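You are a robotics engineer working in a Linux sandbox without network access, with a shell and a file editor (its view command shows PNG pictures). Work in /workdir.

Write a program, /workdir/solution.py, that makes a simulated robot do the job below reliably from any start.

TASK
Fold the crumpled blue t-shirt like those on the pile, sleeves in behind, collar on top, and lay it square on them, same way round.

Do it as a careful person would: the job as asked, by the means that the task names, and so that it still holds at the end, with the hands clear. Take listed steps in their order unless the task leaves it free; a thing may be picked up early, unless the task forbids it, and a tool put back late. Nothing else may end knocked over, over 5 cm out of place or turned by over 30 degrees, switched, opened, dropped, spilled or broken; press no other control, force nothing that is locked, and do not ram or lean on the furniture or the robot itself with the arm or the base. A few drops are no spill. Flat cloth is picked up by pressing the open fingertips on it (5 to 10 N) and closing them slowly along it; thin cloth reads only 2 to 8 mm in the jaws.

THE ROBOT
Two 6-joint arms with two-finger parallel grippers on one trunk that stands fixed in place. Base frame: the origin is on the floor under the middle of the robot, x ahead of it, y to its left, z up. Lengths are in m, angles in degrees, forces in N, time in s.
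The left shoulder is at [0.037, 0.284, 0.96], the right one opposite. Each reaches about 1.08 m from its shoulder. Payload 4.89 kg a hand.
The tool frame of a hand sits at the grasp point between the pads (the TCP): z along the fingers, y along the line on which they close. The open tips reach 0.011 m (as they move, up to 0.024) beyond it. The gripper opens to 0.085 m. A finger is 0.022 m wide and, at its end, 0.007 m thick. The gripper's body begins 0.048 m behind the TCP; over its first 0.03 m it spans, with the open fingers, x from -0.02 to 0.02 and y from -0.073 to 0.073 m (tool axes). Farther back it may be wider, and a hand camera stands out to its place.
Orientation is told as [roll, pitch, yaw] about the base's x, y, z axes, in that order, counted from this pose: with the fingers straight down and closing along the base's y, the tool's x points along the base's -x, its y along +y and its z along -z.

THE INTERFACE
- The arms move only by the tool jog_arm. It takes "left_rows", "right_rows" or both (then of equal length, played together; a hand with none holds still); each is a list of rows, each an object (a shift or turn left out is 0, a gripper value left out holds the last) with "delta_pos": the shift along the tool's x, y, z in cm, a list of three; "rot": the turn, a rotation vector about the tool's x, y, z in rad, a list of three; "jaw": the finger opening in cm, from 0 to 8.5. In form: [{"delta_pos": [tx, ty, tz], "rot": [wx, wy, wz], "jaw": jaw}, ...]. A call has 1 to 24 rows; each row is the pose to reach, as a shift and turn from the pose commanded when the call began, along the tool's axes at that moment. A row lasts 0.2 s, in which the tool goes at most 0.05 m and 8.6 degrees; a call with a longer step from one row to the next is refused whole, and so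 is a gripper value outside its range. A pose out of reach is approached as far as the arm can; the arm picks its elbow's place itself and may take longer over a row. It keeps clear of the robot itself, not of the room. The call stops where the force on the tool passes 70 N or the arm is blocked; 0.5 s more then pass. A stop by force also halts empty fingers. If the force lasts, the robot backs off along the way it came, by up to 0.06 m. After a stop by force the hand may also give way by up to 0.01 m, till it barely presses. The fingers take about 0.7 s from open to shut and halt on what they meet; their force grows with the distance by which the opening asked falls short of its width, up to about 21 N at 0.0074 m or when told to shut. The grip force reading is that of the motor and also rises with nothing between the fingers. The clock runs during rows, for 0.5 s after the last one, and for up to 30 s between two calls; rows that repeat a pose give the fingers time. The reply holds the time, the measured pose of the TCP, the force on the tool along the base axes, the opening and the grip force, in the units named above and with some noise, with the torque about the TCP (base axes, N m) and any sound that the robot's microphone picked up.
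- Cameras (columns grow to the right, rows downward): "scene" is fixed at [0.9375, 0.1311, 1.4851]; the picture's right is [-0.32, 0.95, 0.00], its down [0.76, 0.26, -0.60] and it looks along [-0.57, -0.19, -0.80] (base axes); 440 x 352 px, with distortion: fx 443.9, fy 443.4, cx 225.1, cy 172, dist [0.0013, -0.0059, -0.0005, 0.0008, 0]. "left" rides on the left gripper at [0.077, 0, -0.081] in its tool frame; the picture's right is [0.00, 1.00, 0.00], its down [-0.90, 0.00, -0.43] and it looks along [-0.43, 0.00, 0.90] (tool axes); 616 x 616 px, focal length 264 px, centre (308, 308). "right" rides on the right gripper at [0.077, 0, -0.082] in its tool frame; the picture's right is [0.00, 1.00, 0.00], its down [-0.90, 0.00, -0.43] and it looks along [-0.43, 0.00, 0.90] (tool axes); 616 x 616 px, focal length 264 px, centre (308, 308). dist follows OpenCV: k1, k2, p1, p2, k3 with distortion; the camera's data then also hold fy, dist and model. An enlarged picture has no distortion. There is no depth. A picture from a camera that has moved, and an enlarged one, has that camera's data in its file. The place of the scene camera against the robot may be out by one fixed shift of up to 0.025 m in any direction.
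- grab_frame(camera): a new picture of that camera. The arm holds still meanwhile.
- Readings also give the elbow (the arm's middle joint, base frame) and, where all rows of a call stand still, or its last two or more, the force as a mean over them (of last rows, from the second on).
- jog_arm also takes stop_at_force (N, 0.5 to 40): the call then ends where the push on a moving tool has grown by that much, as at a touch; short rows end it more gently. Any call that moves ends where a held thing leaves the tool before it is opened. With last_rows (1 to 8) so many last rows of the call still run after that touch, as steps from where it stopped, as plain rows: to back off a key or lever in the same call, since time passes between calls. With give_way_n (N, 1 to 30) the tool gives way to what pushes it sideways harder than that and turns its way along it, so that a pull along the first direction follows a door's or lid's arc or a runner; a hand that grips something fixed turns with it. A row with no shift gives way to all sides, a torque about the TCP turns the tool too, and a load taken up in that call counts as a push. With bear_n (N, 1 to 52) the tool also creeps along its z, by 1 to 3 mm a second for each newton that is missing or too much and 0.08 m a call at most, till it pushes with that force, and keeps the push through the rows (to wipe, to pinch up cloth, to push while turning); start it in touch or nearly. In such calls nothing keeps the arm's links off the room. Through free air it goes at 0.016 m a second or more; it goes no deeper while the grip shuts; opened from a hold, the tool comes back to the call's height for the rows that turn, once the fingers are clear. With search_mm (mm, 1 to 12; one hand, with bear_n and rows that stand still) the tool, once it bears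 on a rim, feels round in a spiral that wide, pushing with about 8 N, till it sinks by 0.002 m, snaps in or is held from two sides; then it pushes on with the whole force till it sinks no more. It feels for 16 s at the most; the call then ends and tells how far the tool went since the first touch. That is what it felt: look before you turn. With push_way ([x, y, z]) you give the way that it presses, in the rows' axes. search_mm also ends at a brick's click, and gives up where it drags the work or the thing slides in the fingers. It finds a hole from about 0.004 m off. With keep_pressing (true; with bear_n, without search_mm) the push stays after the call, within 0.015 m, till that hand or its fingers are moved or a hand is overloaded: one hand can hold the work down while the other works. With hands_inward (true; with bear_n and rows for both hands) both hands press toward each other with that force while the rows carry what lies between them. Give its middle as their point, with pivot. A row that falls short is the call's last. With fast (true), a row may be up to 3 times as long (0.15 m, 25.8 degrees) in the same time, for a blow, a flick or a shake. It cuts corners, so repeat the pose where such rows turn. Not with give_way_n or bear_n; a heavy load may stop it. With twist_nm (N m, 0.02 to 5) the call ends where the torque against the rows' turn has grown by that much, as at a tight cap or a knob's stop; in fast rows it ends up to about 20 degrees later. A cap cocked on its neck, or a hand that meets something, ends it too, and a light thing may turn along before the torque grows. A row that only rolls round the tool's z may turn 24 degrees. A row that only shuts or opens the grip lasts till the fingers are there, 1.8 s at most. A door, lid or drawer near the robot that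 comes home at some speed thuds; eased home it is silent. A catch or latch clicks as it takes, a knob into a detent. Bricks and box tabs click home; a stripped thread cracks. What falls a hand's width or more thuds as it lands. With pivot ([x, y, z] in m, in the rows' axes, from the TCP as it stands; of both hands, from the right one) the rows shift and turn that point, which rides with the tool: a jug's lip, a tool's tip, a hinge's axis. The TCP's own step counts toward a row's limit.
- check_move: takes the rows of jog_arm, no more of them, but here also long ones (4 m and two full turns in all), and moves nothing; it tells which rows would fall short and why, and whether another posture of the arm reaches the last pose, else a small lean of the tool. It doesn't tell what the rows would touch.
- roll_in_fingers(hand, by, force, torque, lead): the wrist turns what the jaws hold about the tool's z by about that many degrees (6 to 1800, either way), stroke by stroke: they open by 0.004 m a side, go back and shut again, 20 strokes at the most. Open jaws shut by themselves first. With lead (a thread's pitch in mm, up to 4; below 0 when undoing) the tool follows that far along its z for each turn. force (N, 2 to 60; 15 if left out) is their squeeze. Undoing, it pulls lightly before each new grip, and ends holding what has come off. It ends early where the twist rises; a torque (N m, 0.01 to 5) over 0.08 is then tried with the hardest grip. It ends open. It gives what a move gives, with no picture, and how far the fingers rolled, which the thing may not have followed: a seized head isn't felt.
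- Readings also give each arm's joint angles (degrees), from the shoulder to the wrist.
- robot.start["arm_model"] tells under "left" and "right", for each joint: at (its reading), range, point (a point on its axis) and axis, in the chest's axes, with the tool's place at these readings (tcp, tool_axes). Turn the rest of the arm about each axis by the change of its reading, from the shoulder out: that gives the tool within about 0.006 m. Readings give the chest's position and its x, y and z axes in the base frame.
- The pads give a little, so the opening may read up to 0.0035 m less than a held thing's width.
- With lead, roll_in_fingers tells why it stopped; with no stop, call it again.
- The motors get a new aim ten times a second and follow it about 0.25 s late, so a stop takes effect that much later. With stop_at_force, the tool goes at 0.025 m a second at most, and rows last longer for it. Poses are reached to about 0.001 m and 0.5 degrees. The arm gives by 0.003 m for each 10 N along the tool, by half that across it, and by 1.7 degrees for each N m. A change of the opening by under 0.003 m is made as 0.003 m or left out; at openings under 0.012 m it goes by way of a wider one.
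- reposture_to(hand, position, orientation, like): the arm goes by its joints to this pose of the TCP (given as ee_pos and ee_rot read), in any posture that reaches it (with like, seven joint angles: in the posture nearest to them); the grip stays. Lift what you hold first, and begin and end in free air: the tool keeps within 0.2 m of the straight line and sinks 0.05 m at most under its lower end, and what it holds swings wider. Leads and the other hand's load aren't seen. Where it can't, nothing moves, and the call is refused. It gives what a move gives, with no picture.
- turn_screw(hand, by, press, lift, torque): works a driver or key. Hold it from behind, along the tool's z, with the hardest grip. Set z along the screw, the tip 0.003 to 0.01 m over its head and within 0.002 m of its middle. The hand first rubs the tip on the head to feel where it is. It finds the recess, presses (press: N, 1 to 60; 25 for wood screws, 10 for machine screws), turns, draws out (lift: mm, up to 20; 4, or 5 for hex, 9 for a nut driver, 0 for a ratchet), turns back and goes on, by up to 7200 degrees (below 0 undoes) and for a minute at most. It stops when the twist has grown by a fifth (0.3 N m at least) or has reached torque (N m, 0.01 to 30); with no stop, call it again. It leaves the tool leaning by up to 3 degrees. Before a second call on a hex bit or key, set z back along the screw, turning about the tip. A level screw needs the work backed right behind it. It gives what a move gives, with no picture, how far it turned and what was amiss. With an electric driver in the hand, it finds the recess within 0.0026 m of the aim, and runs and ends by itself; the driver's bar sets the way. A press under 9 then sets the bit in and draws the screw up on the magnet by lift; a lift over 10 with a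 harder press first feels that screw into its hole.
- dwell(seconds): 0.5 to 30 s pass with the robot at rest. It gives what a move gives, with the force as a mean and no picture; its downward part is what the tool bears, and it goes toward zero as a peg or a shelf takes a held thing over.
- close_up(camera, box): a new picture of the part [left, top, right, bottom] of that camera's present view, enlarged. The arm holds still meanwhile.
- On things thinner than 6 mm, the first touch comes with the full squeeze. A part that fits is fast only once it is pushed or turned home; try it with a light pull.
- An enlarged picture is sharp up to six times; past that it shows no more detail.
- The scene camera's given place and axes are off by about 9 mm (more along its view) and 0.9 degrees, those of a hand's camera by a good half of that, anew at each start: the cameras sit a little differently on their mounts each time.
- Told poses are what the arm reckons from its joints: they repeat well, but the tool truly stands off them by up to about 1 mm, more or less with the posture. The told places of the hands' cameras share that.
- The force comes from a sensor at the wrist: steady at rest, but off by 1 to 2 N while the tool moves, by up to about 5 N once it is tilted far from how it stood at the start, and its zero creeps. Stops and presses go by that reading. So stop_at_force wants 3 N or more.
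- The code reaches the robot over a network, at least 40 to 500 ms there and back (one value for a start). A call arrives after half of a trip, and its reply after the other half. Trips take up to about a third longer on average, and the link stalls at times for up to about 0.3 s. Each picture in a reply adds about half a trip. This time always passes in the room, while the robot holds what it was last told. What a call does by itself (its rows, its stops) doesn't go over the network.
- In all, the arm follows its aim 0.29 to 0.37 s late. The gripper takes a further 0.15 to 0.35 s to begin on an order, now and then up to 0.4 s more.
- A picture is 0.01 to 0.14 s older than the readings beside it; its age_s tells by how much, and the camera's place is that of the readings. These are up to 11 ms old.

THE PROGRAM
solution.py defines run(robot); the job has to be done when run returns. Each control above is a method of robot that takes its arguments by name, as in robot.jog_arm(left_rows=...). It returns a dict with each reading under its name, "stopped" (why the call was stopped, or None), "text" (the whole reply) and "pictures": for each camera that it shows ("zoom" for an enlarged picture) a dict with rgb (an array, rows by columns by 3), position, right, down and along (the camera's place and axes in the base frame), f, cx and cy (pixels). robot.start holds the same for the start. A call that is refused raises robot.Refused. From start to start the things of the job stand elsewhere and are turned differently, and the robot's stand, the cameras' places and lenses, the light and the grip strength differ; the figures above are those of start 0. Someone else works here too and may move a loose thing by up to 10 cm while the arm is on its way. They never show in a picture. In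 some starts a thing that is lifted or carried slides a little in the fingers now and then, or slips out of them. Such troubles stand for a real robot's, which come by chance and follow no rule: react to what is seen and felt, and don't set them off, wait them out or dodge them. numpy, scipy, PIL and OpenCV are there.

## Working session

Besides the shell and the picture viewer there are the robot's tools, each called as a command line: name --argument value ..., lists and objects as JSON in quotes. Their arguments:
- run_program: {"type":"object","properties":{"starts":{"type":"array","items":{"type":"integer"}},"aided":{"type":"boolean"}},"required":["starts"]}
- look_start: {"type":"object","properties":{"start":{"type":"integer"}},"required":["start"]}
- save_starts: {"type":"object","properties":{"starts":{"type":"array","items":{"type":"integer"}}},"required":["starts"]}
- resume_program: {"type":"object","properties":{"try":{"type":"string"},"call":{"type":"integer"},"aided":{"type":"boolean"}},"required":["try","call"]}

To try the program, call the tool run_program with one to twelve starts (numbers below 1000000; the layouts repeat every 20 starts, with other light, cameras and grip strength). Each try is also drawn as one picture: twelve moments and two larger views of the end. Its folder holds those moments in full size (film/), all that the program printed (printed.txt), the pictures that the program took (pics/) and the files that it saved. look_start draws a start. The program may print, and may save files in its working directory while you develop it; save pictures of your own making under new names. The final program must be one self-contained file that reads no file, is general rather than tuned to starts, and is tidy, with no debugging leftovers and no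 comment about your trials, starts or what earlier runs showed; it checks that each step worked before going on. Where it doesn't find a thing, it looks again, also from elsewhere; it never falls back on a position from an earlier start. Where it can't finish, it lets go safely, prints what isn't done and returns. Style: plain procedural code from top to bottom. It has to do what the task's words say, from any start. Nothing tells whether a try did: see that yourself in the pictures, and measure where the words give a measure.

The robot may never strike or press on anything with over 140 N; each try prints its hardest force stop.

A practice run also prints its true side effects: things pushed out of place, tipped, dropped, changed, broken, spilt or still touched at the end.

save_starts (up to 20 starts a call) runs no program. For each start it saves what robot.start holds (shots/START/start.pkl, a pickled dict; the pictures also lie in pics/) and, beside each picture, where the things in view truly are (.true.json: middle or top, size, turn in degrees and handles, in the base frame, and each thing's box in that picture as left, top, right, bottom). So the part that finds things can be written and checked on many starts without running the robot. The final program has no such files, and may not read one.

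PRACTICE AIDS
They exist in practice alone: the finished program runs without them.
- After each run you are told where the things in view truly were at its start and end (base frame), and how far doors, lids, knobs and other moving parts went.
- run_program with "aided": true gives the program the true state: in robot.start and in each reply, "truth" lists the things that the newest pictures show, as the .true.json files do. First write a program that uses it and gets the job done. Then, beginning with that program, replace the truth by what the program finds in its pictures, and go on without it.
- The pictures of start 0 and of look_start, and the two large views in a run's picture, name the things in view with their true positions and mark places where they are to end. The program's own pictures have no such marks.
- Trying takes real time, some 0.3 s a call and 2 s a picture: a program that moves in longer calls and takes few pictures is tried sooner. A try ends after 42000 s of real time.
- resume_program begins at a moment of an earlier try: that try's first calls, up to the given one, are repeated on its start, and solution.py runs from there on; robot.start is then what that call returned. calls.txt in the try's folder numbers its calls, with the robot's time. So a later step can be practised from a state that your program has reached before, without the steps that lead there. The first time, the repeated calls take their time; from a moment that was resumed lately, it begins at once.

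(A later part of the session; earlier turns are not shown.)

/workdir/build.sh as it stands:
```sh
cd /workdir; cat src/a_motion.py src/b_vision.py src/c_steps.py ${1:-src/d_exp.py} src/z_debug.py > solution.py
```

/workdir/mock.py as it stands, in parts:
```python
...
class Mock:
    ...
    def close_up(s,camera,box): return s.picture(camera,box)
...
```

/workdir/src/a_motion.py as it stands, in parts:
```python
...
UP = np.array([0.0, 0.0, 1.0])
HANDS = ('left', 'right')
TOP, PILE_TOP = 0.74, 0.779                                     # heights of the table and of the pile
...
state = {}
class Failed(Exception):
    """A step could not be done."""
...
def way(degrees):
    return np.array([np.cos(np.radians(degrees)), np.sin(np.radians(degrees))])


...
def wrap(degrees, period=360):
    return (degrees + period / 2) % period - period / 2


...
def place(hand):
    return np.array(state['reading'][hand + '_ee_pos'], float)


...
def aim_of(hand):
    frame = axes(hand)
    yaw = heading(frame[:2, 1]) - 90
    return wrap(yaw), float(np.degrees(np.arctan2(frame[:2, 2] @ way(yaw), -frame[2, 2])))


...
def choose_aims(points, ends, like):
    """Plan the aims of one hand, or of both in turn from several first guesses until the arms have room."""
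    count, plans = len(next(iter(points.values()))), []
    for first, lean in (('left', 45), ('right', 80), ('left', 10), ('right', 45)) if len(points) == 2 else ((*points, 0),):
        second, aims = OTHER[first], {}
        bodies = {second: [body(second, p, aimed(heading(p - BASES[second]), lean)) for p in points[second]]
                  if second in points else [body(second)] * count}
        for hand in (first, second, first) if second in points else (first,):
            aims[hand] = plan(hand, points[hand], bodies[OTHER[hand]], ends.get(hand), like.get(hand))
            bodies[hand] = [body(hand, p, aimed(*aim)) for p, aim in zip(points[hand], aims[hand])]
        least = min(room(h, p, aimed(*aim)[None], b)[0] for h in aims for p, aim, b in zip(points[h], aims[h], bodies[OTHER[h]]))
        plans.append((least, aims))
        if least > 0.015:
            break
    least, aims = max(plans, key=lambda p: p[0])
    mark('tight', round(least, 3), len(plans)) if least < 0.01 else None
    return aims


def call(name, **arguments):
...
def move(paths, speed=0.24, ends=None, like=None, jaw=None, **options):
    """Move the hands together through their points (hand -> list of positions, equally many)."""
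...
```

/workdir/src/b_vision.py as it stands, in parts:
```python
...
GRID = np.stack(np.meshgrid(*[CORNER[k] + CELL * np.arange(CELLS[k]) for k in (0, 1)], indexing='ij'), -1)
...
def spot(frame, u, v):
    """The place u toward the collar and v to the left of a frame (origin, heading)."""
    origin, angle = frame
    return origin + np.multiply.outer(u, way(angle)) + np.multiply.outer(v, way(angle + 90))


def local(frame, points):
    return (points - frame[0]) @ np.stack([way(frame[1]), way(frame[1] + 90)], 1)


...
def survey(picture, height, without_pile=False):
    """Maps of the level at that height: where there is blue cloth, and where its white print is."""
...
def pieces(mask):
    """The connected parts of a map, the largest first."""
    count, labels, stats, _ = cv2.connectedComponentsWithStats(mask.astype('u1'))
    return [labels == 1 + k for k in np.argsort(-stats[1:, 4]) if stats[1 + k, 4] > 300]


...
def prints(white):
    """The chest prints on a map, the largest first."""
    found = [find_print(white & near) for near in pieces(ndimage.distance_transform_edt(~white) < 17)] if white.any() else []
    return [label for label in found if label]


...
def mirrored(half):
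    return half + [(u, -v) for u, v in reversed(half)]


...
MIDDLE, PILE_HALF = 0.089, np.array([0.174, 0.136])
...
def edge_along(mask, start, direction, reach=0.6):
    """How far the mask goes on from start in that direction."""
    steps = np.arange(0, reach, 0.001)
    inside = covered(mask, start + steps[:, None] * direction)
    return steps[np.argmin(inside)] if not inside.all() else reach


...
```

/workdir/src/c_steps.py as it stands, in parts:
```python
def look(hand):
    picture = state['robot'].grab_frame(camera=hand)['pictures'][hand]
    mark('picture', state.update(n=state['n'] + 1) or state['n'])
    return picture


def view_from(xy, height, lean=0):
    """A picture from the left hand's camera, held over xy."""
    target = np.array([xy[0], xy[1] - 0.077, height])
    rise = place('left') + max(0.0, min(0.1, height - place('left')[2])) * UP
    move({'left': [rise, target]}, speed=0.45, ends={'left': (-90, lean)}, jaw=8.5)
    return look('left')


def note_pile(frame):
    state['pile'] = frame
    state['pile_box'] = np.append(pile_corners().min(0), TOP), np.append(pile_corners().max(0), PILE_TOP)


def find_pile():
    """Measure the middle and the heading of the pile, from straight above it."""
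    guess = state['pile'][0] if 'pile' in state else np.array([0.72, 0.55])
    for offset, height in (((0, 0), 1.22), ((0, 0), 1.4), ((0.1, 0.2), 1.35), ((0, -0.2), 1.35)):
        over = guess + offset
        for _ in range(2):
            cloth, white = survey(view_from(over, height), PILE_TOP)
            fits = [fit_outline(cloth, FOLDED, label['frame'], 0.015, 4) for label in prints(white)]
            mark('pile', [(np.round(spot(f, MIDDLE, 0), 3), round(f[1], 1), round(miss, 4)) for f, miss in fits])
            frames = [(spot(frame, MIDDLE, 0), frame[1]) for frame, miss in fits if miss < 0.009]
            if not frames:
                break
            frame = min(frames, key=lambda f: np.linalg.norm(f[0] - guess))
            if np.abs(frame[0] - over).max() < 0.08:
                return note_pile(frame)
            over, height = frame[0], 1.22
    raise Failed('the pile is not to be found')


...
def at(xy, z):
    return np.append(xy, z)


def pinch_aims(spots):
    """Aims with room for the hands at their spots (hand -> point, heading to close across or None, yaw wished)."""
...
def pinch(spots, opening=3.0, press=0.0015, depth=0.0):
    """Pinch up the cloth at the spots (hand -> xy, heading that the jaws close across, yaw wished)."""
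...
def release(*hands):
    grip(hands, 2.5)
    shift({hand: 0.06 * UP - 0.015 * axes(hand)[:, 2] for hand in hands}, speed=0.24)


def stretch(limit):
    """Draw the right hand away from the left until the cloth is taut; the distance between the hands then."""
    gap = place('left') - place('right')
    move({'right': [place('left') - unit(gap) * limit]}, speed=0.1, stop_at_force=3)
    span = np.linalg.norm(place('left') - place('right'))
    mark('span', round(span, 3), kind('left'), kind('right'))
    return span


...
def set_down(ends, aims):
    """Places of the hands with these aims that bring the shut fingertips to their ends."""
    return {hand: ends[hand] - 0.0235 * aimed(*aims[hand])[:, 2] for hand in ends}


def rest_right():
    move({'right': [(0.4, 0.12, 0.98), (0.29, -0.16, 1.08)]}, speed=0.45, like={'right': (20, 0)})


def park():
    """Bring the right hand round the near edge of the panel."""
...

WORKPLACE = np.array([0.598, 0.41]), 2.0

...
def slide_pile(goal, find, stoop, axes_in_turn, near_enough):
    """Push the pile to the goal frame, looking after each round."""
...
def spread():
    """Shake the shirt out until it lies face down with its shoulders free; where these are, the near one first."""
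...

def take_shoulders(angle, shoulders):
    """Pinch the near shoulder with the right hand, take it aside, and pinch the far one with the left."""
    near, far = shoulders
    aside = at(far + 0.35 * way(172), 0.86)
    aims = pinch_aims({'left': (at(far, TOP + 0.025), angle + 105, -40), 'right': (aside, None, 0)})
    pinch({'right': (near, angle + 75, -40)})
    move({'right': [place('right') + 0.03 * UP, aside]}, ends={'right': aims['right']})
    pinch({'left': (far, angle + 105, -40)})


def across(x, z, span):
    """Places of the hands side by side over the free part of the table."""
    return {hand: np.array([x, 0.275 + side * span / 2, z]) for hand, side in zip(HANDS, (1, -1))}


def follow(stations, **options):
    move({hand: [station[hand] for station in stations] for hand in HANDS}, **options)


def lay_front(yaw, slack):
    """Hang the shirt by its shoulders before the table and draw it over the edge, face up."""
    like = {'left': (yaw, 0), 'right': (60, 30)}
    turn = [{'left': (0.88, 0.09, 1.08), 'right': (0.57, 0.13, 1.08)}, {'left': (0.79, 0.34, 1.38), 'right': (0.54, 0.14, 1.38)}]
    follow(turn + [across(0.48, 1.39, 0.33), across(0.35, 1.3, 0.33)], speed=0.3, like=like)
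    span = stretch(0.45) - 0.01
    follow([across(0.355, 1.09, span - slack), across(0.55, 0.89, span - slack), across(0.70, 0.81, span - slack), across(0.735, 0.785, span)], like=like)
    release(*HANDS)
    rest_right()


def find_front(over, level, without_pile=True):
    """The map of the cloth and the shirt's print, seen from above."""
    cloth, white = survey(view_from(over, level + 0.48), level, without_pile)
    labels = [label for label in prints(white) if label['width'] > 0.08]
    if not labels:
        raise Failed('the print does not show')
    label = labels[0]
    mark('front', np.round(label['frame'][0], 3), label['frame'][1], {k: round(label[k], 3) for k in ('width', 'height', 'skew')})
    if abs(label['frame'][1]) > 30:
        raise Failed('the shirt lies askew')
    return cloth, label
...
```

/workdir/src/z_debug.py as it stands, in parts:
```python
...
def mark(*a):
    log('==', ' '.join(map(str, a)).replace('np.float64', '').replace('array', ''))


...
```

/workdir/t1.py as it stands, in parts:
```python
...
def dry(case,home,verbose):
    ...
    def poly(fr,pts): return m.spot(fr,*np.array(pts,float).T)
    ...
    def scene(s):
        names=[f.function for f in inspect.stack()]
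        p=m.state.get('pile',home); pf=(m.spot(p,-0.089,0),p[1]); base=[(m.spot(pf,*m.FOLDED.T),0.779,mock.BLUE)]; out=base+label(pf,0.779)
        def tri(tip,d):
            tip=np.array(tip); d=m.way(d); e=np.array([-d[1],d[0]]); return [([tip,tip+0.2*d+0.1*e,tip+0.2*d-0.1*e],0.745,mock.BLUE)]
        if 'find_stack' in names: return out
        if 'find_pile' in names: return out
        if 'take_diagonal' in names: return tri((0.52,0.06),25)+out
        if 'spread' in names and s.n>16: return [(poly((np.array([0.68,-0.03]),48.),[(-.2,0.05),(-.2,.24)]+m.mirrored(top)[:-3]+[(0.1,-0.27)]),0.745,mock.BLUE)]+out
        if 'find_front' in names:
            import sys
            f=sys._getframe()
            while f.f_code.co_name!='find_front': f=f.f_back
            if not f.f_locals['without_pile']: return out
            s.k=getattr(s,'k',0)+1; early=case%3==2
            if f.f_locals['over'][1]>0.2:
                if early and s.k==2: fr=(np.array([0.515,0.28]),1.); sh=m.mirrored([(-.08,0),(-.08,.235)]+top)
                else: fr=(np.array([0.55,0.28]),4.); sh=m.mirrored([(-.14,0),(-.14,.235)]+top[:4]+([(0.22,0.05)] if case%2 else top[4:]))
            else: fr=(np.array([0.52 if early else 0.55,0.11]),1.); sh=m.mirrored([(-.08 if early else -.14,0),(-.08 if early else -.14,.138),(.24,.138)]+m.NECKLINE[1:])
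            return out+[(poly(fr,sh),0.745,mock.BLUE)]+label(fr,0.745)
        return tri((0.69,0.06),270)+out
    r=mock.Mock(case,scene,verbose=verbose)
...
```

View /workdir/v/a.jpg

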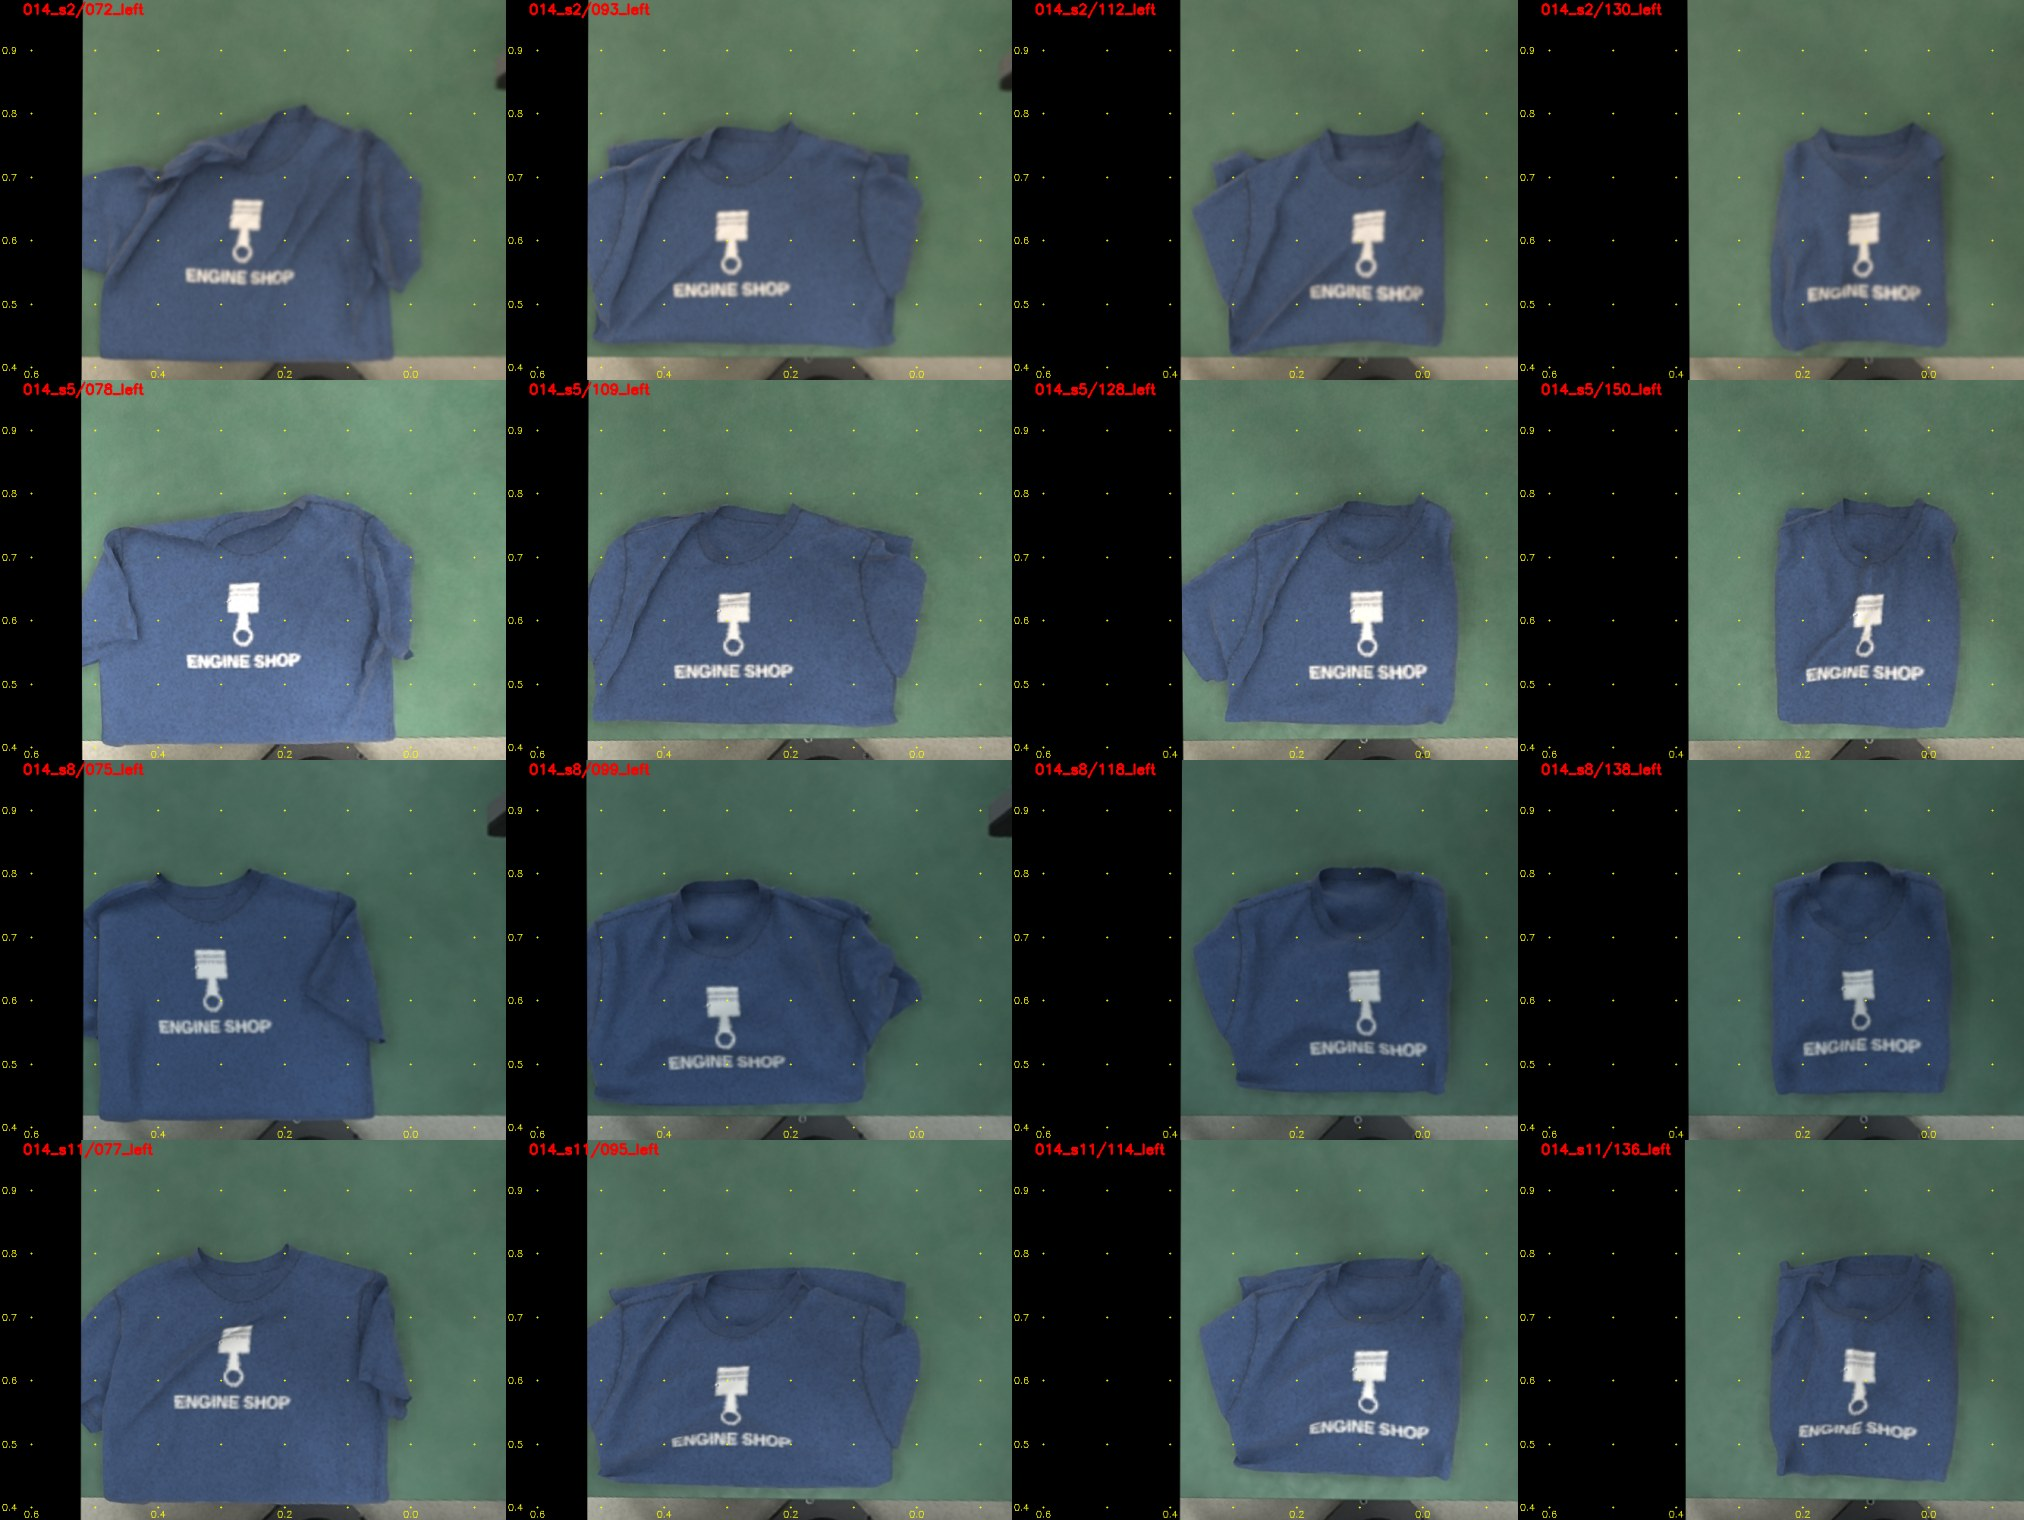

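```bash
cd /workdir && cp src/c_steps.py src/c_steps_014.py && python3 - <<'EOF'
import re
s=open('src/c_steps.py').read()
head=s[:s.index('def take_shoulders')]
head=head.replace("WORKPLACE = np.array([0.598, 0.41]), 2.0","WORKPLACE = np.array([0.61, 0.34]), 2.0")
head=head.replace("if miss < 0.009]\n            if not frames","if miss < (0.012 if 'pile' in state else 0.009)]\n            if not frames")
tail='''def take_shoulders(angle, shoulders):
    """Take the near shoulder aside with the right hand, bring the pile up, and take the far shoulder with the left."""
    near, far = shoulders
    aside = at(far + 0.33 * way(181), 0.89)
    aims = pinch_aims({'left': (at(far, TOP + 0.025), angle + 105, -40), 'right': (aside, None, 0)})
    pinch({'right': (near, angle + 75, -40)})
    move({'right': [place('right') + 0.04 * UP, aside]}, ends={'right': aims['right']})
    slide_pile(WORKPLACE, find_pile, 0, (1, 0), 0.022)
    pinch({'left': (far, angle + 105, -40)})


def abreast(x, z, span):
    """Places of the hands side by side, in line with the pile."""
    return {hand: np.array([x, state['pile'][0][1] + side * span / 2, z]) for hand, side in zip(HANDS, (1, -1))}


def follow(stations, **options):
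    move({hand: [station[hand] for station in stations] for hand in HANDS}, **options)


def lay_front():
    """Hang the shirt by its shoulders before the table and draw it over the pile, face up."""
    like = {'left': (100, 0), 'right': (60, 30)}
    turn = [{'left': (0.88, 0.06, 1.12), 'right': (0.57, 0.08, 1.12)}, {'left': (0.79, 0.34, 1.42), 'right': (0.54, 0.14, 1.42)}]
    follow(turn + [abreast(0.48, 1.42, 0.33), abreast(0.34, 1.34, 0.33)], speed=0.3, like=like)
    span = stretch(0.45, centred=True) - 0.01
    follow([abreast(0.345, 1.12, span - 0.02), abreast(0.55, 0.925, span - 0.02), abreast(0.71, 0.845, span - 0.02), abreast(0.75, 0.815, span)], like=like)
    release(*HANDS)
    rest_right()


def find_front(level):
    """A picture of the shirt on the pile, and the frame of its print."""
    picture = view_from(spot(state['pile'], -0.02, -0.02), PILE_TOP + 0.48)
    labels = [label for label in prints(survey(picture, level)[1]) if label['width'] > 0.08]
    if not labels:
        raise Failed('the print does not show')
    label = labels[0]
    mark('front', np.round(local(state['pile'], label['frame'][0]), 3), round(label['frame'][1] - state['pile'][1], 1), {k: round(label[k], 3) for k in ('width', 'height', 'skew')})
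    if abs(label['frame'][1]) > 30:
        raise Failed('the shirt lies askew')
    return picture, label['frame']


CROSS, FOLD, NEAR = -0.083, 0.135, -0.174


def take_cross():
    """Take both ends of the cross fold, beside the pile."""
    picture, frame = find_front(PILE_TOP + 0.004)
    cloth, spots = survey(picture, TOP + 0.006)[0], {}
    for hand, side in zip(HANDS, (1, -1)):
        edge = 0.08 + edge_along(cloth, spot(frame, CROSS + 0.015, side * 0.08), way(frame[1] + 90 * side), 0.145)
        clear = PILE_HALF[1] + 0.032 - side * local(state['pile'], spot(frame, CROSS, 0))[1]
        mark('side', round(edge, 3), round(clear, 3))
        spots[hand] = spot(frame, CROSS, side * max(edge - 0.02, clear)), frame[1] + 90, 70 if hand == 'right' else -90
    pinch(spots, opening=3.5, press=0.002)
    return np.linalg.norm(spots['left'][0] - spots['right'][0])


def lay_cross(span, offset):
    """Hang the shirt by its cross fold and lay it on the pile, over its own lower part."""
    taken = {hand: aim_of(hand) for hand in HANDS}

    def places(u, z, slack=0.0):
        return {hand: at(spot(state['pile'], NEAR + u, offset + side * (span / 2 - slack)), PILE_TOP + z) for hand, side in zip(HANDS, (1, -1))}

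    lifted = {hand: place(hand) + (0.1, 0, 0.24) for hand in HANDS}
    hung = places(0.2, 0.41)
    follow([{hand: place(hand) + (0.01, 0, 0.06) for hand in HANDS}, lifted, hung], like=taken)
    span = stretch(span + 0.08, centred=True) - 0.01
    aims = pinch_aims({hand: (p, taken[hand][0], taken[hand][0]) for hand, p in places(0, 0.04).items()})
    follow([places(0.365, 0.39), places(0.365, 0.345), places(0.06, 0.055), set_down(places(0.0, 0.008), aims)], speed=0.18, ends=aims, like=taken)
    release(*HANDS)
    rest_right()


def tuck(side, rise, **options):
    """Lift the shirt along its fold line on that side (1 left, -1 right) and lay it down again, that side under it."""
    pile, frame = state['pile'], find_front(PILE_TOP + 0.008)[1]
    frame = frame[0], (frame[1] + pile[1]) / 2
    line = local(pile, spot(frame, np.array([0.185, CROSS + 0.018]), side * FOLD))
    stations = {'left': min(line[0, 0], 0.11), 'right': NEAR + 0.014}
    pinch({hand: (spot(pile, stations[hand], np.clip(v, -0.125, 0.125)), pile[1], 0) for hand, v in zip(HANDS, line[:, 1])}, depth=0.012, **options)
    taken = {hand: aim_of(hand) for hand in HANDS}
    edge = 0.128 if side > 0 else 0.122

    def tips(inward, height):
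        return {hand: at(spot(pile, u + 0.004 * (hand == 'left'), side * (edge - inward)), PILE_TOP + height) for hand, u in stations.items()}

    high, low = [pinch_aims({hand: (p + 0.0235 * UP, pile[1], taken[hand][0]) for hand, p in t.items()}) for t in (tips(rise + 0.02, rise), tips(0, 0.008))]
    follow([set_down(tips(rise + 0.02 + 0.04 * (side > 0), rise), high)], speed=0.2, ends=high, like=taken)
    look('right')
    follow([set_down(tips(0.03, 0.025), low), set_down(tips(0, 0.011), low)], speed=0.14, ends=low, like=taken)
    release(*HANDS)
    rest_right()


def find_stack():
    """Measure the middle and the heading of the pile with the shirt on it."""
    stack = pieces(survey(view_from(state['pile'][0], 1.25), PILE_TOP + 0.005)[0])
    if not stack:
        raise Failed('the pile is not to be found')
    middle, size, angle = cv2.minAreaRect(GRID[stack[0]].astype('f4'))
    note_pile((np.array(middle), state['pile'][1] + wrap(angle - state['pile'][1], 90)))
    mark('stack', np.round(middle, 3), round(state['pile'][1], 1), np.round(sorted(size), 3))
'''
head=head.replace('def stretch(limit):','def stretch(limit, centred=False):')
open('src/c_steps.py','w').write(head+tail)
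a=open('src/a_motion.py').read()
if 'no way with room' not in a:
    a=a.replace("if least < 0.01 else None\n","if least < 0.01 else None\n    if least < -0.003:\n        raise Failed('the arms find no way with room')\n")
    open('src/a_motion.py','w').write(a)
EOF
sed -i 's/, centred=True//; s/, centred=False//' src/c_steps.py
cat > src/d_exp.py <<'EOF'


def run(robot):
    state.update(robot=robot, reading=robot.start, n=0)
    xs = [0.5912, 0.5376, 0.5919, 0.6207, 0.5693, 0.5316, 0.6429, 0.533, 0.5365, 0.5884, 0.5279, 0.5452]
    v = int(np.argmin(np.abs(np.array(xs) - place('left')[0])))
    park()
    find_pile()
    home = state['pile']
    take_shoulders(*spread())
    lay_front()
    lay_cross(take_cross(), (-0.045, -0.075)[v // 6])
    opening, press = ((4, 0.003), (5, 0.003), (5.5, 0.005))[v % 3]
    for side in (1, -1):
        tuck(side, (0.15, 0.18)[v % 2], opening=opening, press=press)
    find_front(PILE_TOP + 0.012)
    state['robot'].close_up(camera='left', box=[128, 0, 488, 360])
    slide_pile(home, find_stack, 50, (0, 1), 0.03)
EOF
python3 - <<'EOF'
s=open('/workdir/t1.py').read()
a=s.index("        if 'find_front' in names:"); b=s.index("        return tri((0.69,0.06),270)")
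s=s[:a]+'''        if 'find_front' in names:
            if 'take_cross' in names:
                fr=(m.spot(p,-0.04,0.02*(case%3-1)),p[1]+3); sh=m.mirrored([(-.15,0),(-.15,.22)]+top)
            else:
                s.k=getattr(s,'k',0)+1
                fr=(m.spot(p,-0.09,[0,(-0.045,-0.075)[case//6],0.012,0][s.k]),p[1]+1); sh=m.mirrored([(-.085,0),(-.085,.22)]+top)
            return base+[(poly(fr,sh),0.745,mock.BLUE)]+label(fr,0.785)
'''+s[b:]
open('/workdir/t1.py','w').write(s)
EOF
sh build.sh; time python3 -W ignore t1.py 1 0 | cut -c1-170
```

```text
1 t=2 3 r[ 0.32 -0.23  1.06](0,0) BAD {'right panel': (0.003, 0)}
2 t=3 3 r[ 0.28 -0.2   1.1 ](20,0) 
3 t=5 7 l[0.72 0.47 1.22](-90,0) 
5 t=8 5 l[0.68 0.16 1.28](-90,11) 
7 t=10 7 l[0.69 0.04 0.78](-80,0) 
8 t=13 5 l[0.69 0.04 0.76](-80,0) 
9 t=15 6 l[0.69 0.04 0.75](-80,0) 
10 t=17 1 l[0.69 0.04 0.75](-80,0) 
11 t=20 1 l[0.69 0.04 0.77](-80,0) 
12 t=23 13 l[0.52 0.18 1.56](-70,50) r[ 0.3  -0.22  1.12](20,0) 
13 t=27 15 l[0.97 0.27 1.02](-70,40) r[0.42 0.1  1.1 ](30,15) 
15 t=30 6 r[0.53 0.07 0.78](10,20) 
16 t=32 5 r[0.53 0.07 0.76](10,20) 
17 t=34 6 r[0.53 0.07 0.76](10,20) 
18 t=37 1 r[0.53 0.07 0.76](10,20) 
19 t=39 1 r[0.53 0.07 0.78](10,20) 
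20 t=42 8 l[0.94 0.38 1.2 ](-30,40) r[0.39 0.14 1.18](50,40) 
21 t=44 5 r[0.3  0.1  1.18](50,40) 
22 t=46 5 l[0.92 0.58 1.3 ](-30,50) r[0.32 0.26 1.28](50,40) 
23 t=50 14 l[ 0.94 -0.07  0.79](-30,30) r[ 0.27 -0.11  0.88](50,10) 
24 t=52 1 l[ 0.94 -0.07  0.79](-30,30) r[ 0.27 -0.11  0.88](50,10) 
25 t=53 2 l[ 0.93 -0.07  0.87](-30,30) r[ 0.26 -0.11  0.95](50,10) 
26 t=56 8 l[0.68 0.16 1.28](-90,11) 
28 t=60 12 r[0.67 0.26 0.78](-30,20) 
29 t=62 5 r[0.67 0.26 0.76](-30,20) 
30 t=64 6 r[0.67 0.26 0.76](-30,20) 
31 t=67 1 r[0.67 0.26 0.76](-30,20) 
32 t=69 1 r[0.67 0.26 0.78](-30,20) 
33 t=72 12 r[0.63 0.   0.89](-10,80) 
34 t=75 8 l[0.7  0.69 0.82](-93,0) 
35 t=80 22 l[0.69 0.51 0.83](-90,0) 
36 t=83 8 l[0.91 0.35 0.82](0,0) 
37 t=86 15 l[0.82 0.35 0.83](2,0) 
38 t=89 7 l[0.61 0.26 1.22](-90,0) 
40 t=92 10 l[0.95 0.01 0.78](-30,30) 
41 t=95 5 l[0.95 0.01 0.76](-30,30) 
42 t=97 6 l[0.95 0.01 0.76](-30,30) 
43 t=99 1 l[0.95 0.01 0.76](-30,30) 
44 t=101 1 l[0.95 0.01 0.78](-30,30) 
45 t=105 13 l[0.83 0.22 1.29](50,40) r[0.55 0.11 1.29](27,56) 
46 t=108 12 l[0.34 0.5  1.34](100,0) r[0.34 0.17 1.34](60,30) 
47 t=111 4 r[0.34 0.1  1.34](60,30) 
48 t=115 18 l[0.75 0.53 0.81](100,0) r[0.75 0.14 0.81](-10,40) 
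49 t=118 1 l[0.75 0.53 0.81](100,0) r[0.75 0.14 0.81](-10,40) 
50 t=119 2 l[0.75 0.53 0.89](100,0) r[0.74 0.14 0.89](-10,40) 
51 t=122 9 r[ 0.29 -0.16  1.08](20,0) 
52 t=125 14 l[0.59 0.24 1.26](-90,0) 
54 t=129 10 l[0.47 0.51 0.81](-90,0) r[0.51 0.11 0.78](90,-10) 
55 t=133 15 l[0.47 0.51 0.75](-90,0) 
56 t=136 5 r[0.51 0.11 0.76](90,-10) 
57 t=138 6 l[0.47 0.51 0.75](-90,0) r[0.51 0.11 0.75](90,-10) 
58 t=140 1 l[0.47 0.51 0.75](-90,0) r[0.51 0.11 0.75](90,-10) 
59 t=143 1 l[0.47 0.51 0.77](-90,0) r[0.51 0.11 0.77](90,-10) 
60 t=146 11 l[0.63 0.5  1.19](-90,0) r[0.65 0.09 1.19](130,-40) 
61 t=148 3 r[0.65 0.04 1.19](130,-40) 
62 t=153 22 l[0.43 0.51 0.81](-90,0) r[0.45 0.06 0.81](90,-10) 
63 t=156 1 l[0.43 0.51 0.81](-90,0) r[0.45 0.06 0.81](90,-10) 
64 t=157 2 l[0.43 0.51 0.89](-90,0) r[0.45 0.07 0.88](90,-10) 
65 t=160 8 r[ 0.29 -0.16  1.08](30,0) 
66 t=162 6 l[0.59 0.24 1.26](-90,0) 
68 t=166 15 l[0.71 0.43 0.83](-10,-10) r[0.45 0.42 0.83](10,10) 
69 t=171 18 l[0.71 0.43 0.76](-10,-10) 
70 t=177 18 r[0.44 0.42 0.76](10,10) 
71 t=179 6 l[0.71 0.43 0.75](-10,-10) r[0.44 0.42 0.75](10,10) 
72 t=181 1 l[0.71 0.43 0.75](-10,-10) r[0.44 0.42 0.75](10,10) 
73 t=183 1 l[0.71 0.43 0.77](-10,-10) r[0.44 0.42 0.77](10,10) 
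74 t=186 8 l[0.71 0.26 0.95](0,0) r[0.45 0.25 0.95](10,10) 
76 t=189 12 l[0.7  0.47 0.81](-10,10) r[0.44 0.45 0.81](30,20) 
77 t=192 1 l[0.7  0.47 0.81](-10,10) r[0.44 0.45 0.81](30,20) 
78 t=193 2 l[0.7  0.47 0.89](-10,10) r[0.44 0.45 0.89](30,20) 
79 t=196 8 r[ 0.29 -0.16  1.08](20,0) 
80 t=198 8 l[0.59 0.24 1.26](-90,0) 
82 t=202 11 l[0.71 0.22 0.83](0,0) r[0.46 0.21 0.83](0,0) 
83 t=207 18 l[0.71 0.22 0.75](0,0) 
84 t=212 18 r[0.46 0.21 0.75](0,0) 
85 t=214 6 l[0.71 0.22 0.75](0,0) r[0.46 0.21 0.75](0,0) 
86 t=217 1 l[0.71 0.22 0.75](0,0) r[0.46 0.21 0.75](0,0) 
87 t=219 1 l[0.71 0.22 0.77](0,0) r[0.46 0.21 0.77](0,0) 
88 t=222 10 l[0.71 0.39 0.95](-10,10) r[0.44 0.37 0.95](30,20) 
90 t=225 11 l[0.72 0.22 0.81](0,0) r[0.46 0.21 0.81](0,0) 
91 t=228 1 l[0.72 0.22 0.81](0,0) r[0.46 0.21 0.81](0,0) 
92 t=229 2 l[0.72 0.22 0.89](0,0) r[0.46 0.21 0.89](0,0) 
93 t=231 6 r[ 0.29 -0.16  1.08](20,0) 
94 t=233 7 l[0.59 0.24 1.26](-90,0) 
97 t=237 10 l[0.4  0.34 0.82](2,10) 
98 t=241 16 l[0.5  0.34 0.83](0,10) 
99 t=244 10 l[0.7  0.16 0.82](-90,-40) 
100 t=249 21 l[0.7  0.34 0.83](-93,-40) 
101 t=251 7 l[0.71 0.44 1.25](-90,0) 
case 0 think 11 t 252
== pile [(([0.702, 0.516]), (-3.0), (0.002))]
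== shoulder [ 0.573 -0.122] 32.4 0.02 0
== pinch left [0.691 0.04 ] ((-80.0), (0.0)) z -0.0080
== grip ('left', 0.003, 20, 0)
== held ('left', 0.003, 20)
== pinch right [0.542 0.071] ((10.0), (20.0)) z -0.0080
== grip ('right', 0.003, 20, 0)
== held ('right', 0.003, 20)
== span 0.7 None None
== shoulder [ 0.675 -0.024] 46.0 0.0034 0
== pinch right [0.677 0.252] ((-30.0), (20.0)) z -0.0080
== grip ('right', 0.003, 20, 0)
== held ('right', 0.003, 20)
== push 1 -0.181 3.4 [267.   0.] 0.029
== push 0 -0.088 1.5 [360.   0.] 0.029
== pile [(([0.612, 0.335]), (2.0), (0.002))]
== pinch left [0.956 0.008] ((-30.0), (30.0)) z -0.0081
== grip ('left', 0.003, 20, 0)
== held ('left', 0.003, 20)
== span 0.399 None None
== front [-0.041 -0.02 ] 3.0 {'width': (0.185), 'height': (0.124), 'skew': (-0.0)}
== side 0.225 0.192
== side 0.225 0.144
== pinch left [0.471 0.511] ((-90.0), (0.0)) z -0.0090
== pinch right [0.507 0.102] ((90.0), (-10.0)) z -0.0083
== grip ('left', 0.003, 20, 0) ('right', 0.003, 20, 0)
== held ('left', 0.003, 20) ('right', 0.003, 20)
== span 0.458 None None
== front [-0.09  -0.046] 1.5 {'width': (0.185), 'height': (0.122), 'skew': (-0.0)}
== pinch left [0.702 0.43 ] ((-10.0), (-10.0)) z -0.0091
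== pinch right [0.449 0.418] ((10.0), (10.0)) z -0.0087
== grip ('left', 0.003, 20, 0) ('right', 0.003, 20, 0)
== held ('left', 0.003, 20) ('right', 0.003, 20)
== front [-0.09   0.011] 1.0 {'width': (0.186), 'height': (0.123), 'skew': (0.001)}
== pinch left [0.712 0.216] ((0.0), (0.0)) z -0.0090
== pinch right [0.456 0.205] ((0.0), (0.0)) z -0.0087
== grip ('left', 0.003, 20, 0) ('right', 0.003, 20, 0)
== held ('left', 0.003, 20) ('right', 0.003, 20)
== front [-0.09  -0.001] 1.5 {'width': (0.183), 'height': (0.122), 'skew': (-0.0)}
== push 0 0.096 -1.7 [ 2. 10.] 0.016
== push 1 0.179 -3.1 [270. -40.] 0.015
== stack [0.714 0.517] -2.7 [0.275 0.347]
real	0m13.884s
user	0m13.925s
sys	0m0.410s
```

```bash
cd /workdir && sed -i 's/aside = at(far + 0.33 \* way(181), 0.89)/aside = at(far + 0.335 * way(178), 0.885)/' src/c_steps.py && sh build.sh; time python3 -W ignore t1.py 0 1 2 4 6 7 11 | cut -c1-200
```

```text
case 1 think 11 t 279
79 t=196 2 l[0.7  0.47 0.89](0,10) r[0.43 0.46 0.88](20,30) BAD {'arms': (0.004, 1)}
80 t=199 10 r[ 0.29 -0.16  1.08](20,0) BAD {'arms': (0.014, 0)}
case 2 think 10 t 255
case 4 think 11 t 276
case 6 think 10 t 253
case 7 think 11 t 277
79 t=196 2 l[0.7  0.47 0.89](0,10) r[0.43 0.46 0.88](20,30) BAD {'arms': (0.004, 1)}
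case 11 think 10 t 256
real	1m17.784s
user	1m19.605s
sys	0m1.359s
```

run_program --starts '[0,1,2,3,4,5,6,7,8,9,10,11]' --aided true

```text
start 0: the program ran to its end; ended at 349 s after 122 calls; force stops 0; side effects: none; picture: runs/015_start0/film.png
truly, at the start (base frame, m): blue work t-shirt middle [0.759, -0.069, 0.779], its own corners (two of the hem, then the upper outer ends) [[0.64, -0.013, 0.742], [0.715, -0.046, 0.742], [0.74, -0.135, 0.741], [0.692, 0.059, 0.741]], the middle of its top edge [0.879, -0.091, 0.742], 14% lying open
truly, at the end (base frame, m): blue work t-shirt middle [0.649, 0.544, 0.797], its own corners (two of the hem, then the upper outer ends) [[0.747, 0.612, 0.781], [0.664, 0.412, 0.796], [0.684, 0.442, 0.79], [0.718, 0.601, 0.788]], the middle of its top edge [0.849, 0.545, 0.791], 28% lying open
truly, parts that move: crane pump handle turns from 0 (shut) to 40 (open) degrees: -0 at the start, -0 to -0 on the way, -0 at the end

start 1: the program ran to its end; ended at 243 s after 94 calls; force stops 0; side effects: clean tees was pushed out of place; work tee is still touched; picture: runs/015_start1/film.png
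truly, at the start (base frame, m): blue work t-shirt middle [0.759, -0.07, 0.779], its own corners (two of the hem, then the upper outer ends) [[0.64, -0.013, 0.742], [0.715, -0.046, 0.742], [0.74, -0.136, 0.741], [0.692, 0.059, 0.741]], the middle of its top edge [0.879, -0.091, 0.742], 14% lying open
truly, at the end (base frame, m): blue work t-shirt middle [0.583, 0.308, 0.778], its own corners (two of the hem, then the upper outer ends) [[0.725, 0.475, 0.784], [0.691, 0.099, 0.748], [0.691, 0.1, 0.763], [0.612, 0.32, 0.782]], the middle of its top edge [0.769, 0.359, 0.781], 40% lying open; folded work t-shirt middle [0.61, 0.352, 0.769], turned -88.0 degrees; folded work t-shirt middle [0.602, 0.354, 0.749], turned -89.0 degrees
ERR Failed('an arm could not follow its path')

start 2: the program ran to its end; ended at 291 s after 109 calls; force stops 0; side effects: none; picture: runs/015_start2/film.png
truly, at the start (base frame, m): blue work t-shirt middle [0.759, -0.069, 0.779], its own corners (two of the hem, then the upper outer ends) [[0.64, -0.013, 0.742], [0.715, -0.046, 0.742], [0.74, -0.135, 0.741], [0.692, 0.059, 0.741]], the middle of its top edge [0.879, -0.091, 0.742], 14% lying open
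truly, at the end (base frame, m): blue work t-shirt middle [0.681, 0.59, 0.794], its own corners (two of the hem, then the upper outer ends) [[0.844, 0.702, 0.781], [0.691, 0.48, 0.791], [0.714, 0.538, 0.784], [0.736, 0.592, 0.78]], the middle of its top edge [0.871, 0.563, 0.79], 28% lying open; folded work t-shirt middle [0.713, 0.57, 0.749], turned -92.0 degrees; folded work t-shirt middle [0.721, 0.591, 0.769], turned -91.0 degrees
truly, parts that move: crane pump handle turns from 0 (shut) to 40 (open) degrees: -0 at the start, -0 to -0 on the way, -0 at the end
ERR Failed('the cloth slipped out of the fingers')

start 3: the program ran to its end; ended at 121 s after 50 calls; force stops 0; side effects: clean tees was pushed out of place; work tee is still touched; picture: runs/015_start3/film.png
truly, at the start (base frame, m): blue work t-shirt middle [0.759, -0.07, 0.779], its own corners (two of the hem, then the upper outer ends) [[0.64, -0.013, 0.742], [0.715, -0.046, 0.742], [0.74, -0.136, 0.741], [0.692, 0.059, 0.741]], the middle of its top edge [0.879, -0.091, 0.742], 14% lying open
truly, at the end (base frame, m): blue work t-shirt middle [0.61, 0.02, 0.835], its own corners (two of the hem, then the upper outer ends) [[0.509, -0.039, 0.784], [0.384, -0.045, 0.672], [0.6, 0.148, 0.951], [0.849, 0.118, 0.757]], the middle of its top edge [0.671, 0.089, 0.984], 27% lying open; folded work t-shirt middle [0.6, 0.338, 0.769], turned -87.0 degrees; folded work t-shirt middle [0.602, 0.338, 0.749], turned -89.0 degrees
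truly, parts that move: crane pump handle turns from 0 (shut) to 40 (open) degrees: -0 at the start, -0 to -0 on the way, -0 at the end
ERR Failed('the cloth slipped out of the fingers')

start 4: the program ran to its end; ended at 283 s after 113 calls; force stops 0; side effects: none; picture: runs/015_start4/film.png
truly, at the start (base frame, m): blue work t-shirt middle [0.759, -0.069, 0.779], its own corners (two of the hem, then the upper outer ends) [[0.64, -0.013, 0.742], [0.715, -0.046, 0.742], [0.74, -0.135, 0.741], [0.692, 0.059, 0.741]], the middle of its top edge [0.879, -0.091, 0.742], 14% lying open; folded work t-shirt middle [0.697, 0.54, 0.769], turned -93.0 degrees; folded work t-shirt middle [0.689, 0.538, 0.749], turned -95.0 degrees
truly, at the end (base frame, m): blue work t-shirt middle [0.685, 0.546, 0.795], its own corners (two of the hem, then the upper outer ends) [[0.834, 0.624, 0.783], [0.675, 0.391, 0.782], [0.709, 0.463, 0.792], [0.764, 0.57, 0.78]], the middle of its top edge [0.887, 0.533, 0.781], 29% lying open
truly, parts that move: crane pump handle turns from 0 (shut) to 40 (open) degrees: -0 at the start, -0 to -0 on the way, -0 at the end

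start 5: the program ran to its end; ended at 294 s after 120 calls; force stops 0; side effects: none; picture: runs/015_start5/film.png
truly, at the start (base frame, m): blue work t-shirt middle [0.759, -0.07, 0.779], its own corners (two of the hem, then the upper outer ends) [[0.64, -0.013, 0.742], [0.715, -0.046, 0.742], [0.74, -0.136, 0.741], [0.692, 0.059, 0.741]], the middle of its top edge [0.879, -0.091, 0.742], 14% lying open
truly, at the end (base frame, m): blue work t-shirt middle [0.669, 0.597, 0.794], its own corners (two of the hem, then the upper outer ends) [[0.797, 0.701, 0.781], [0.779, 0.568, 0.787], [0.714, 0.579, 0.78], [0.716, 0.606, 0.801]], the middle of its top edge [0.849, 0.625, 0.781], 28% lying open
truly, parts that move: crane pump handle turns from 0 (shut) to 40 (open) degrees: -0 at the start, -0 to -0 on the way, -0 at the end

start 6: the program ran to its end; ended at 287 s after 111 calls; force stops 0; side effects: none; picture: runs/015_start6/film.png
truly, at the start (base frame, m): blue work t-shirt middle [0.759, -0.069, 0.779], its own corners (two of the hem, then the upper outer ends) [[0.64, -0.013, 0.742], [0.715, -0.046, 0.742], [0.74, -0.135, 0.741], [0.692, 0.059, 0.741]], the middle of its top edge [0.879, -0.091, 0.742], 14% lying open
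truly, at the end (base frame, m): blue work t-shirt middle [0.66, 0.554, 0.795], its own corners (two of the hem, then the upper outer ends) [[0.742, 0.62, 0.793], [0.703, 0.451, 0.787], [0.717, 0.481, 0.786], [0.719, 0.64, 0.783]], the middle of its top edge [0.862, 0.569, 0.781], 28% lying open
truly, parts that move: crane pump handle turns from 0 (shut) to 40 (open) degrees: -0 at the start, -0 to -0 on the way, -0 at the end

start 7: the program ran to its end; ended at 214 s after 83 calls; force stops 0; side effects: clean tees was pushed out of place; work tee is still touched; picture: runs/015_start7/film.png
truly, at the start (base frame, m): blue work t-shirt middle [0.759, -0.069, 0.779], its own corners (two of the hem, then the upper outer ends) [[0.64, -0.013, 0.742], [0.715, -0.046, 0.742], [0.74, -0.135, 0.741], [0.692, 0.059, 0.741]], the middle of its top edge [0.879, -0.091, 0.742], 14% lying open
truly, at the end (base frame, m): blue work t-shirt middle [0.576, 0.287, 0.78], its own corners (two of the hem, then the upper outer ends) [[0.588, 0.305, 0.784], [0.66, 0.1, 0.742], [0.655, 0.027, 0.742], [0.655, 0.307, 0.782]], the middle of its top edge [0.784, 0.311, 0.784], 42% lying open; folded work t-shirt middle [0.601, 0.34, 0.769], turned -87.0 degrees; folded work t-shirt middle [0.602, 0.34, 0.749], turned -89.0 degrees
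truly, parts that move: crane pump handle turns from 0 (shut) to 40 (open) degrees: -0 at the start, -0 to -0 on the way, -0 at the end
ERR Failed('an arm could not follow its path')

start 8: the program ran to its end; ended at 291 s after 114 calls; force stops 0; side effects: none; picture: runs/015_start8/film.png
truly, at the start (base frame, m): blue work t-shirt middle [0.759, -0.07, 0.779], its own corners (two of the hem, then the upper outer ends) [[0.64, -0.013, 0.742], [0.715, -0.046, 0.742], [0.74, -0.136, 0.741], [0.692, 0.059, 0.741]], the middle of its top edge [0.879, -0.091, 0.742], 14% lying open
truly, at the end (base frame, m): blue work t-shirt middle [0.676, 0.531, 0.793], its own corners (two of the hem, then the upper outer ends) [[0.838, 0.623, 0.781], [0.67, 0.35, 0.758], [0.686, 0.432, 0.788], [0.758, 0.534, 0.785]], the middle of its top edge [0.875, 0.488, 0.781], 30% lying open

start 9: the program ran to its end; ended at 332 s after 116 calls; force stops 0; side effects: none; picture: runs/015_start9/film.png
truly, at the start (base frame, m): blue work t-shirt middle [0.759, -0.07, 0.779], its own corners (two of the hem, then the upper outer ends) [[0.64, -0.013, 0.742], [0.715, -0.046, 0.742], [0.74, -0.136, 0.741], [0.692, 0.059, 0.741]], the middle of its top edge [0.879, -0.091, 0.742], 14% lying open
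truly, at the end (base frame, m): blue work t-shirt middle [0.666, 0.55, 0.802], its own corners (two of the hem, then the upper outer ends) [[0.711, 0.608, 0.781], [0.661, 0.511, 0.781], [0.668, 0.519, 0.795], [0.734, 0.553, 0.791]], the middle of its top edge [0.857, 0.55, 0.781], 24% lying open

start 10: the program ran to its end; ended at 343 s after 130 calls; force stops 0; side effects: none; picture: runs/015_start10/film.png
truly, at the start (base frame, m): blue work t-shirt middle [0.759, -0.069, 0.779], its own corners (two of the hem, then the upper outer ends) [[0.64, -0.013, 0.742], [0.715, -0.046, 0.742], [0.74, -0.135, 0.741], [0.692, 0.059, 0.741]], the middle of its top edge [0.879, -0.091, 0.742], 14% lying open
truly, at the end (base frame, m): blue work t-shirt middle [0.696, 0.529, 0.798], its own corners (two of the hem, then the upper outer ends) [[0.78, 0.595, 0.792], [0.694, 0.374, 0.756], [0.735, 0.421, 0.794], [0.737, 0.547, 0.782]], the middle of its top edge [0.877, 0.502, 0.781], 28% lying open
truly, parts that move: crane pump handle turns from 0 (shut) to 40 (open) degrees: -0 at the start, -0 to -0 on the way, -0 at the end

start 11: the program ran to its end; ended at 296 s after 117 calls; force stops 0; side effects: none; picture: runs/015_start11/film.png
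truly, at the start (base frame, m): blue work t-shirt middle [0.759, -0.069, 0.779], its own corners (two of the hem, then the upper outer ends) [[0.64, -0.013, 0.742], [0.715, -0.046, 0.742], [0.74, -0.135, 0.741], [0.692, 0.059, 0.741]], the middle of its top edge [0.879, -0.091, 0.742], 14% lying open
truly, at the end (base frame, m): blue work t-shirt middle [0.678, 0.556, 0.793], its own corners (two of the hem, then the upper outer ends) [[0.817, 0.645, 0.784], [0.786, 0.538, 0.782], [0.735, 0.608, 0.792], [0.704, 0.551, 0.783]], the middle of its top edge [0.865, 0.57, 0.781], 28% lying open
truly, parts that move: crane pump handle turns from 0 (shut) to 40 (open) degrees: -0 at the start, -0 to -0 on the way, -0 at the end
```

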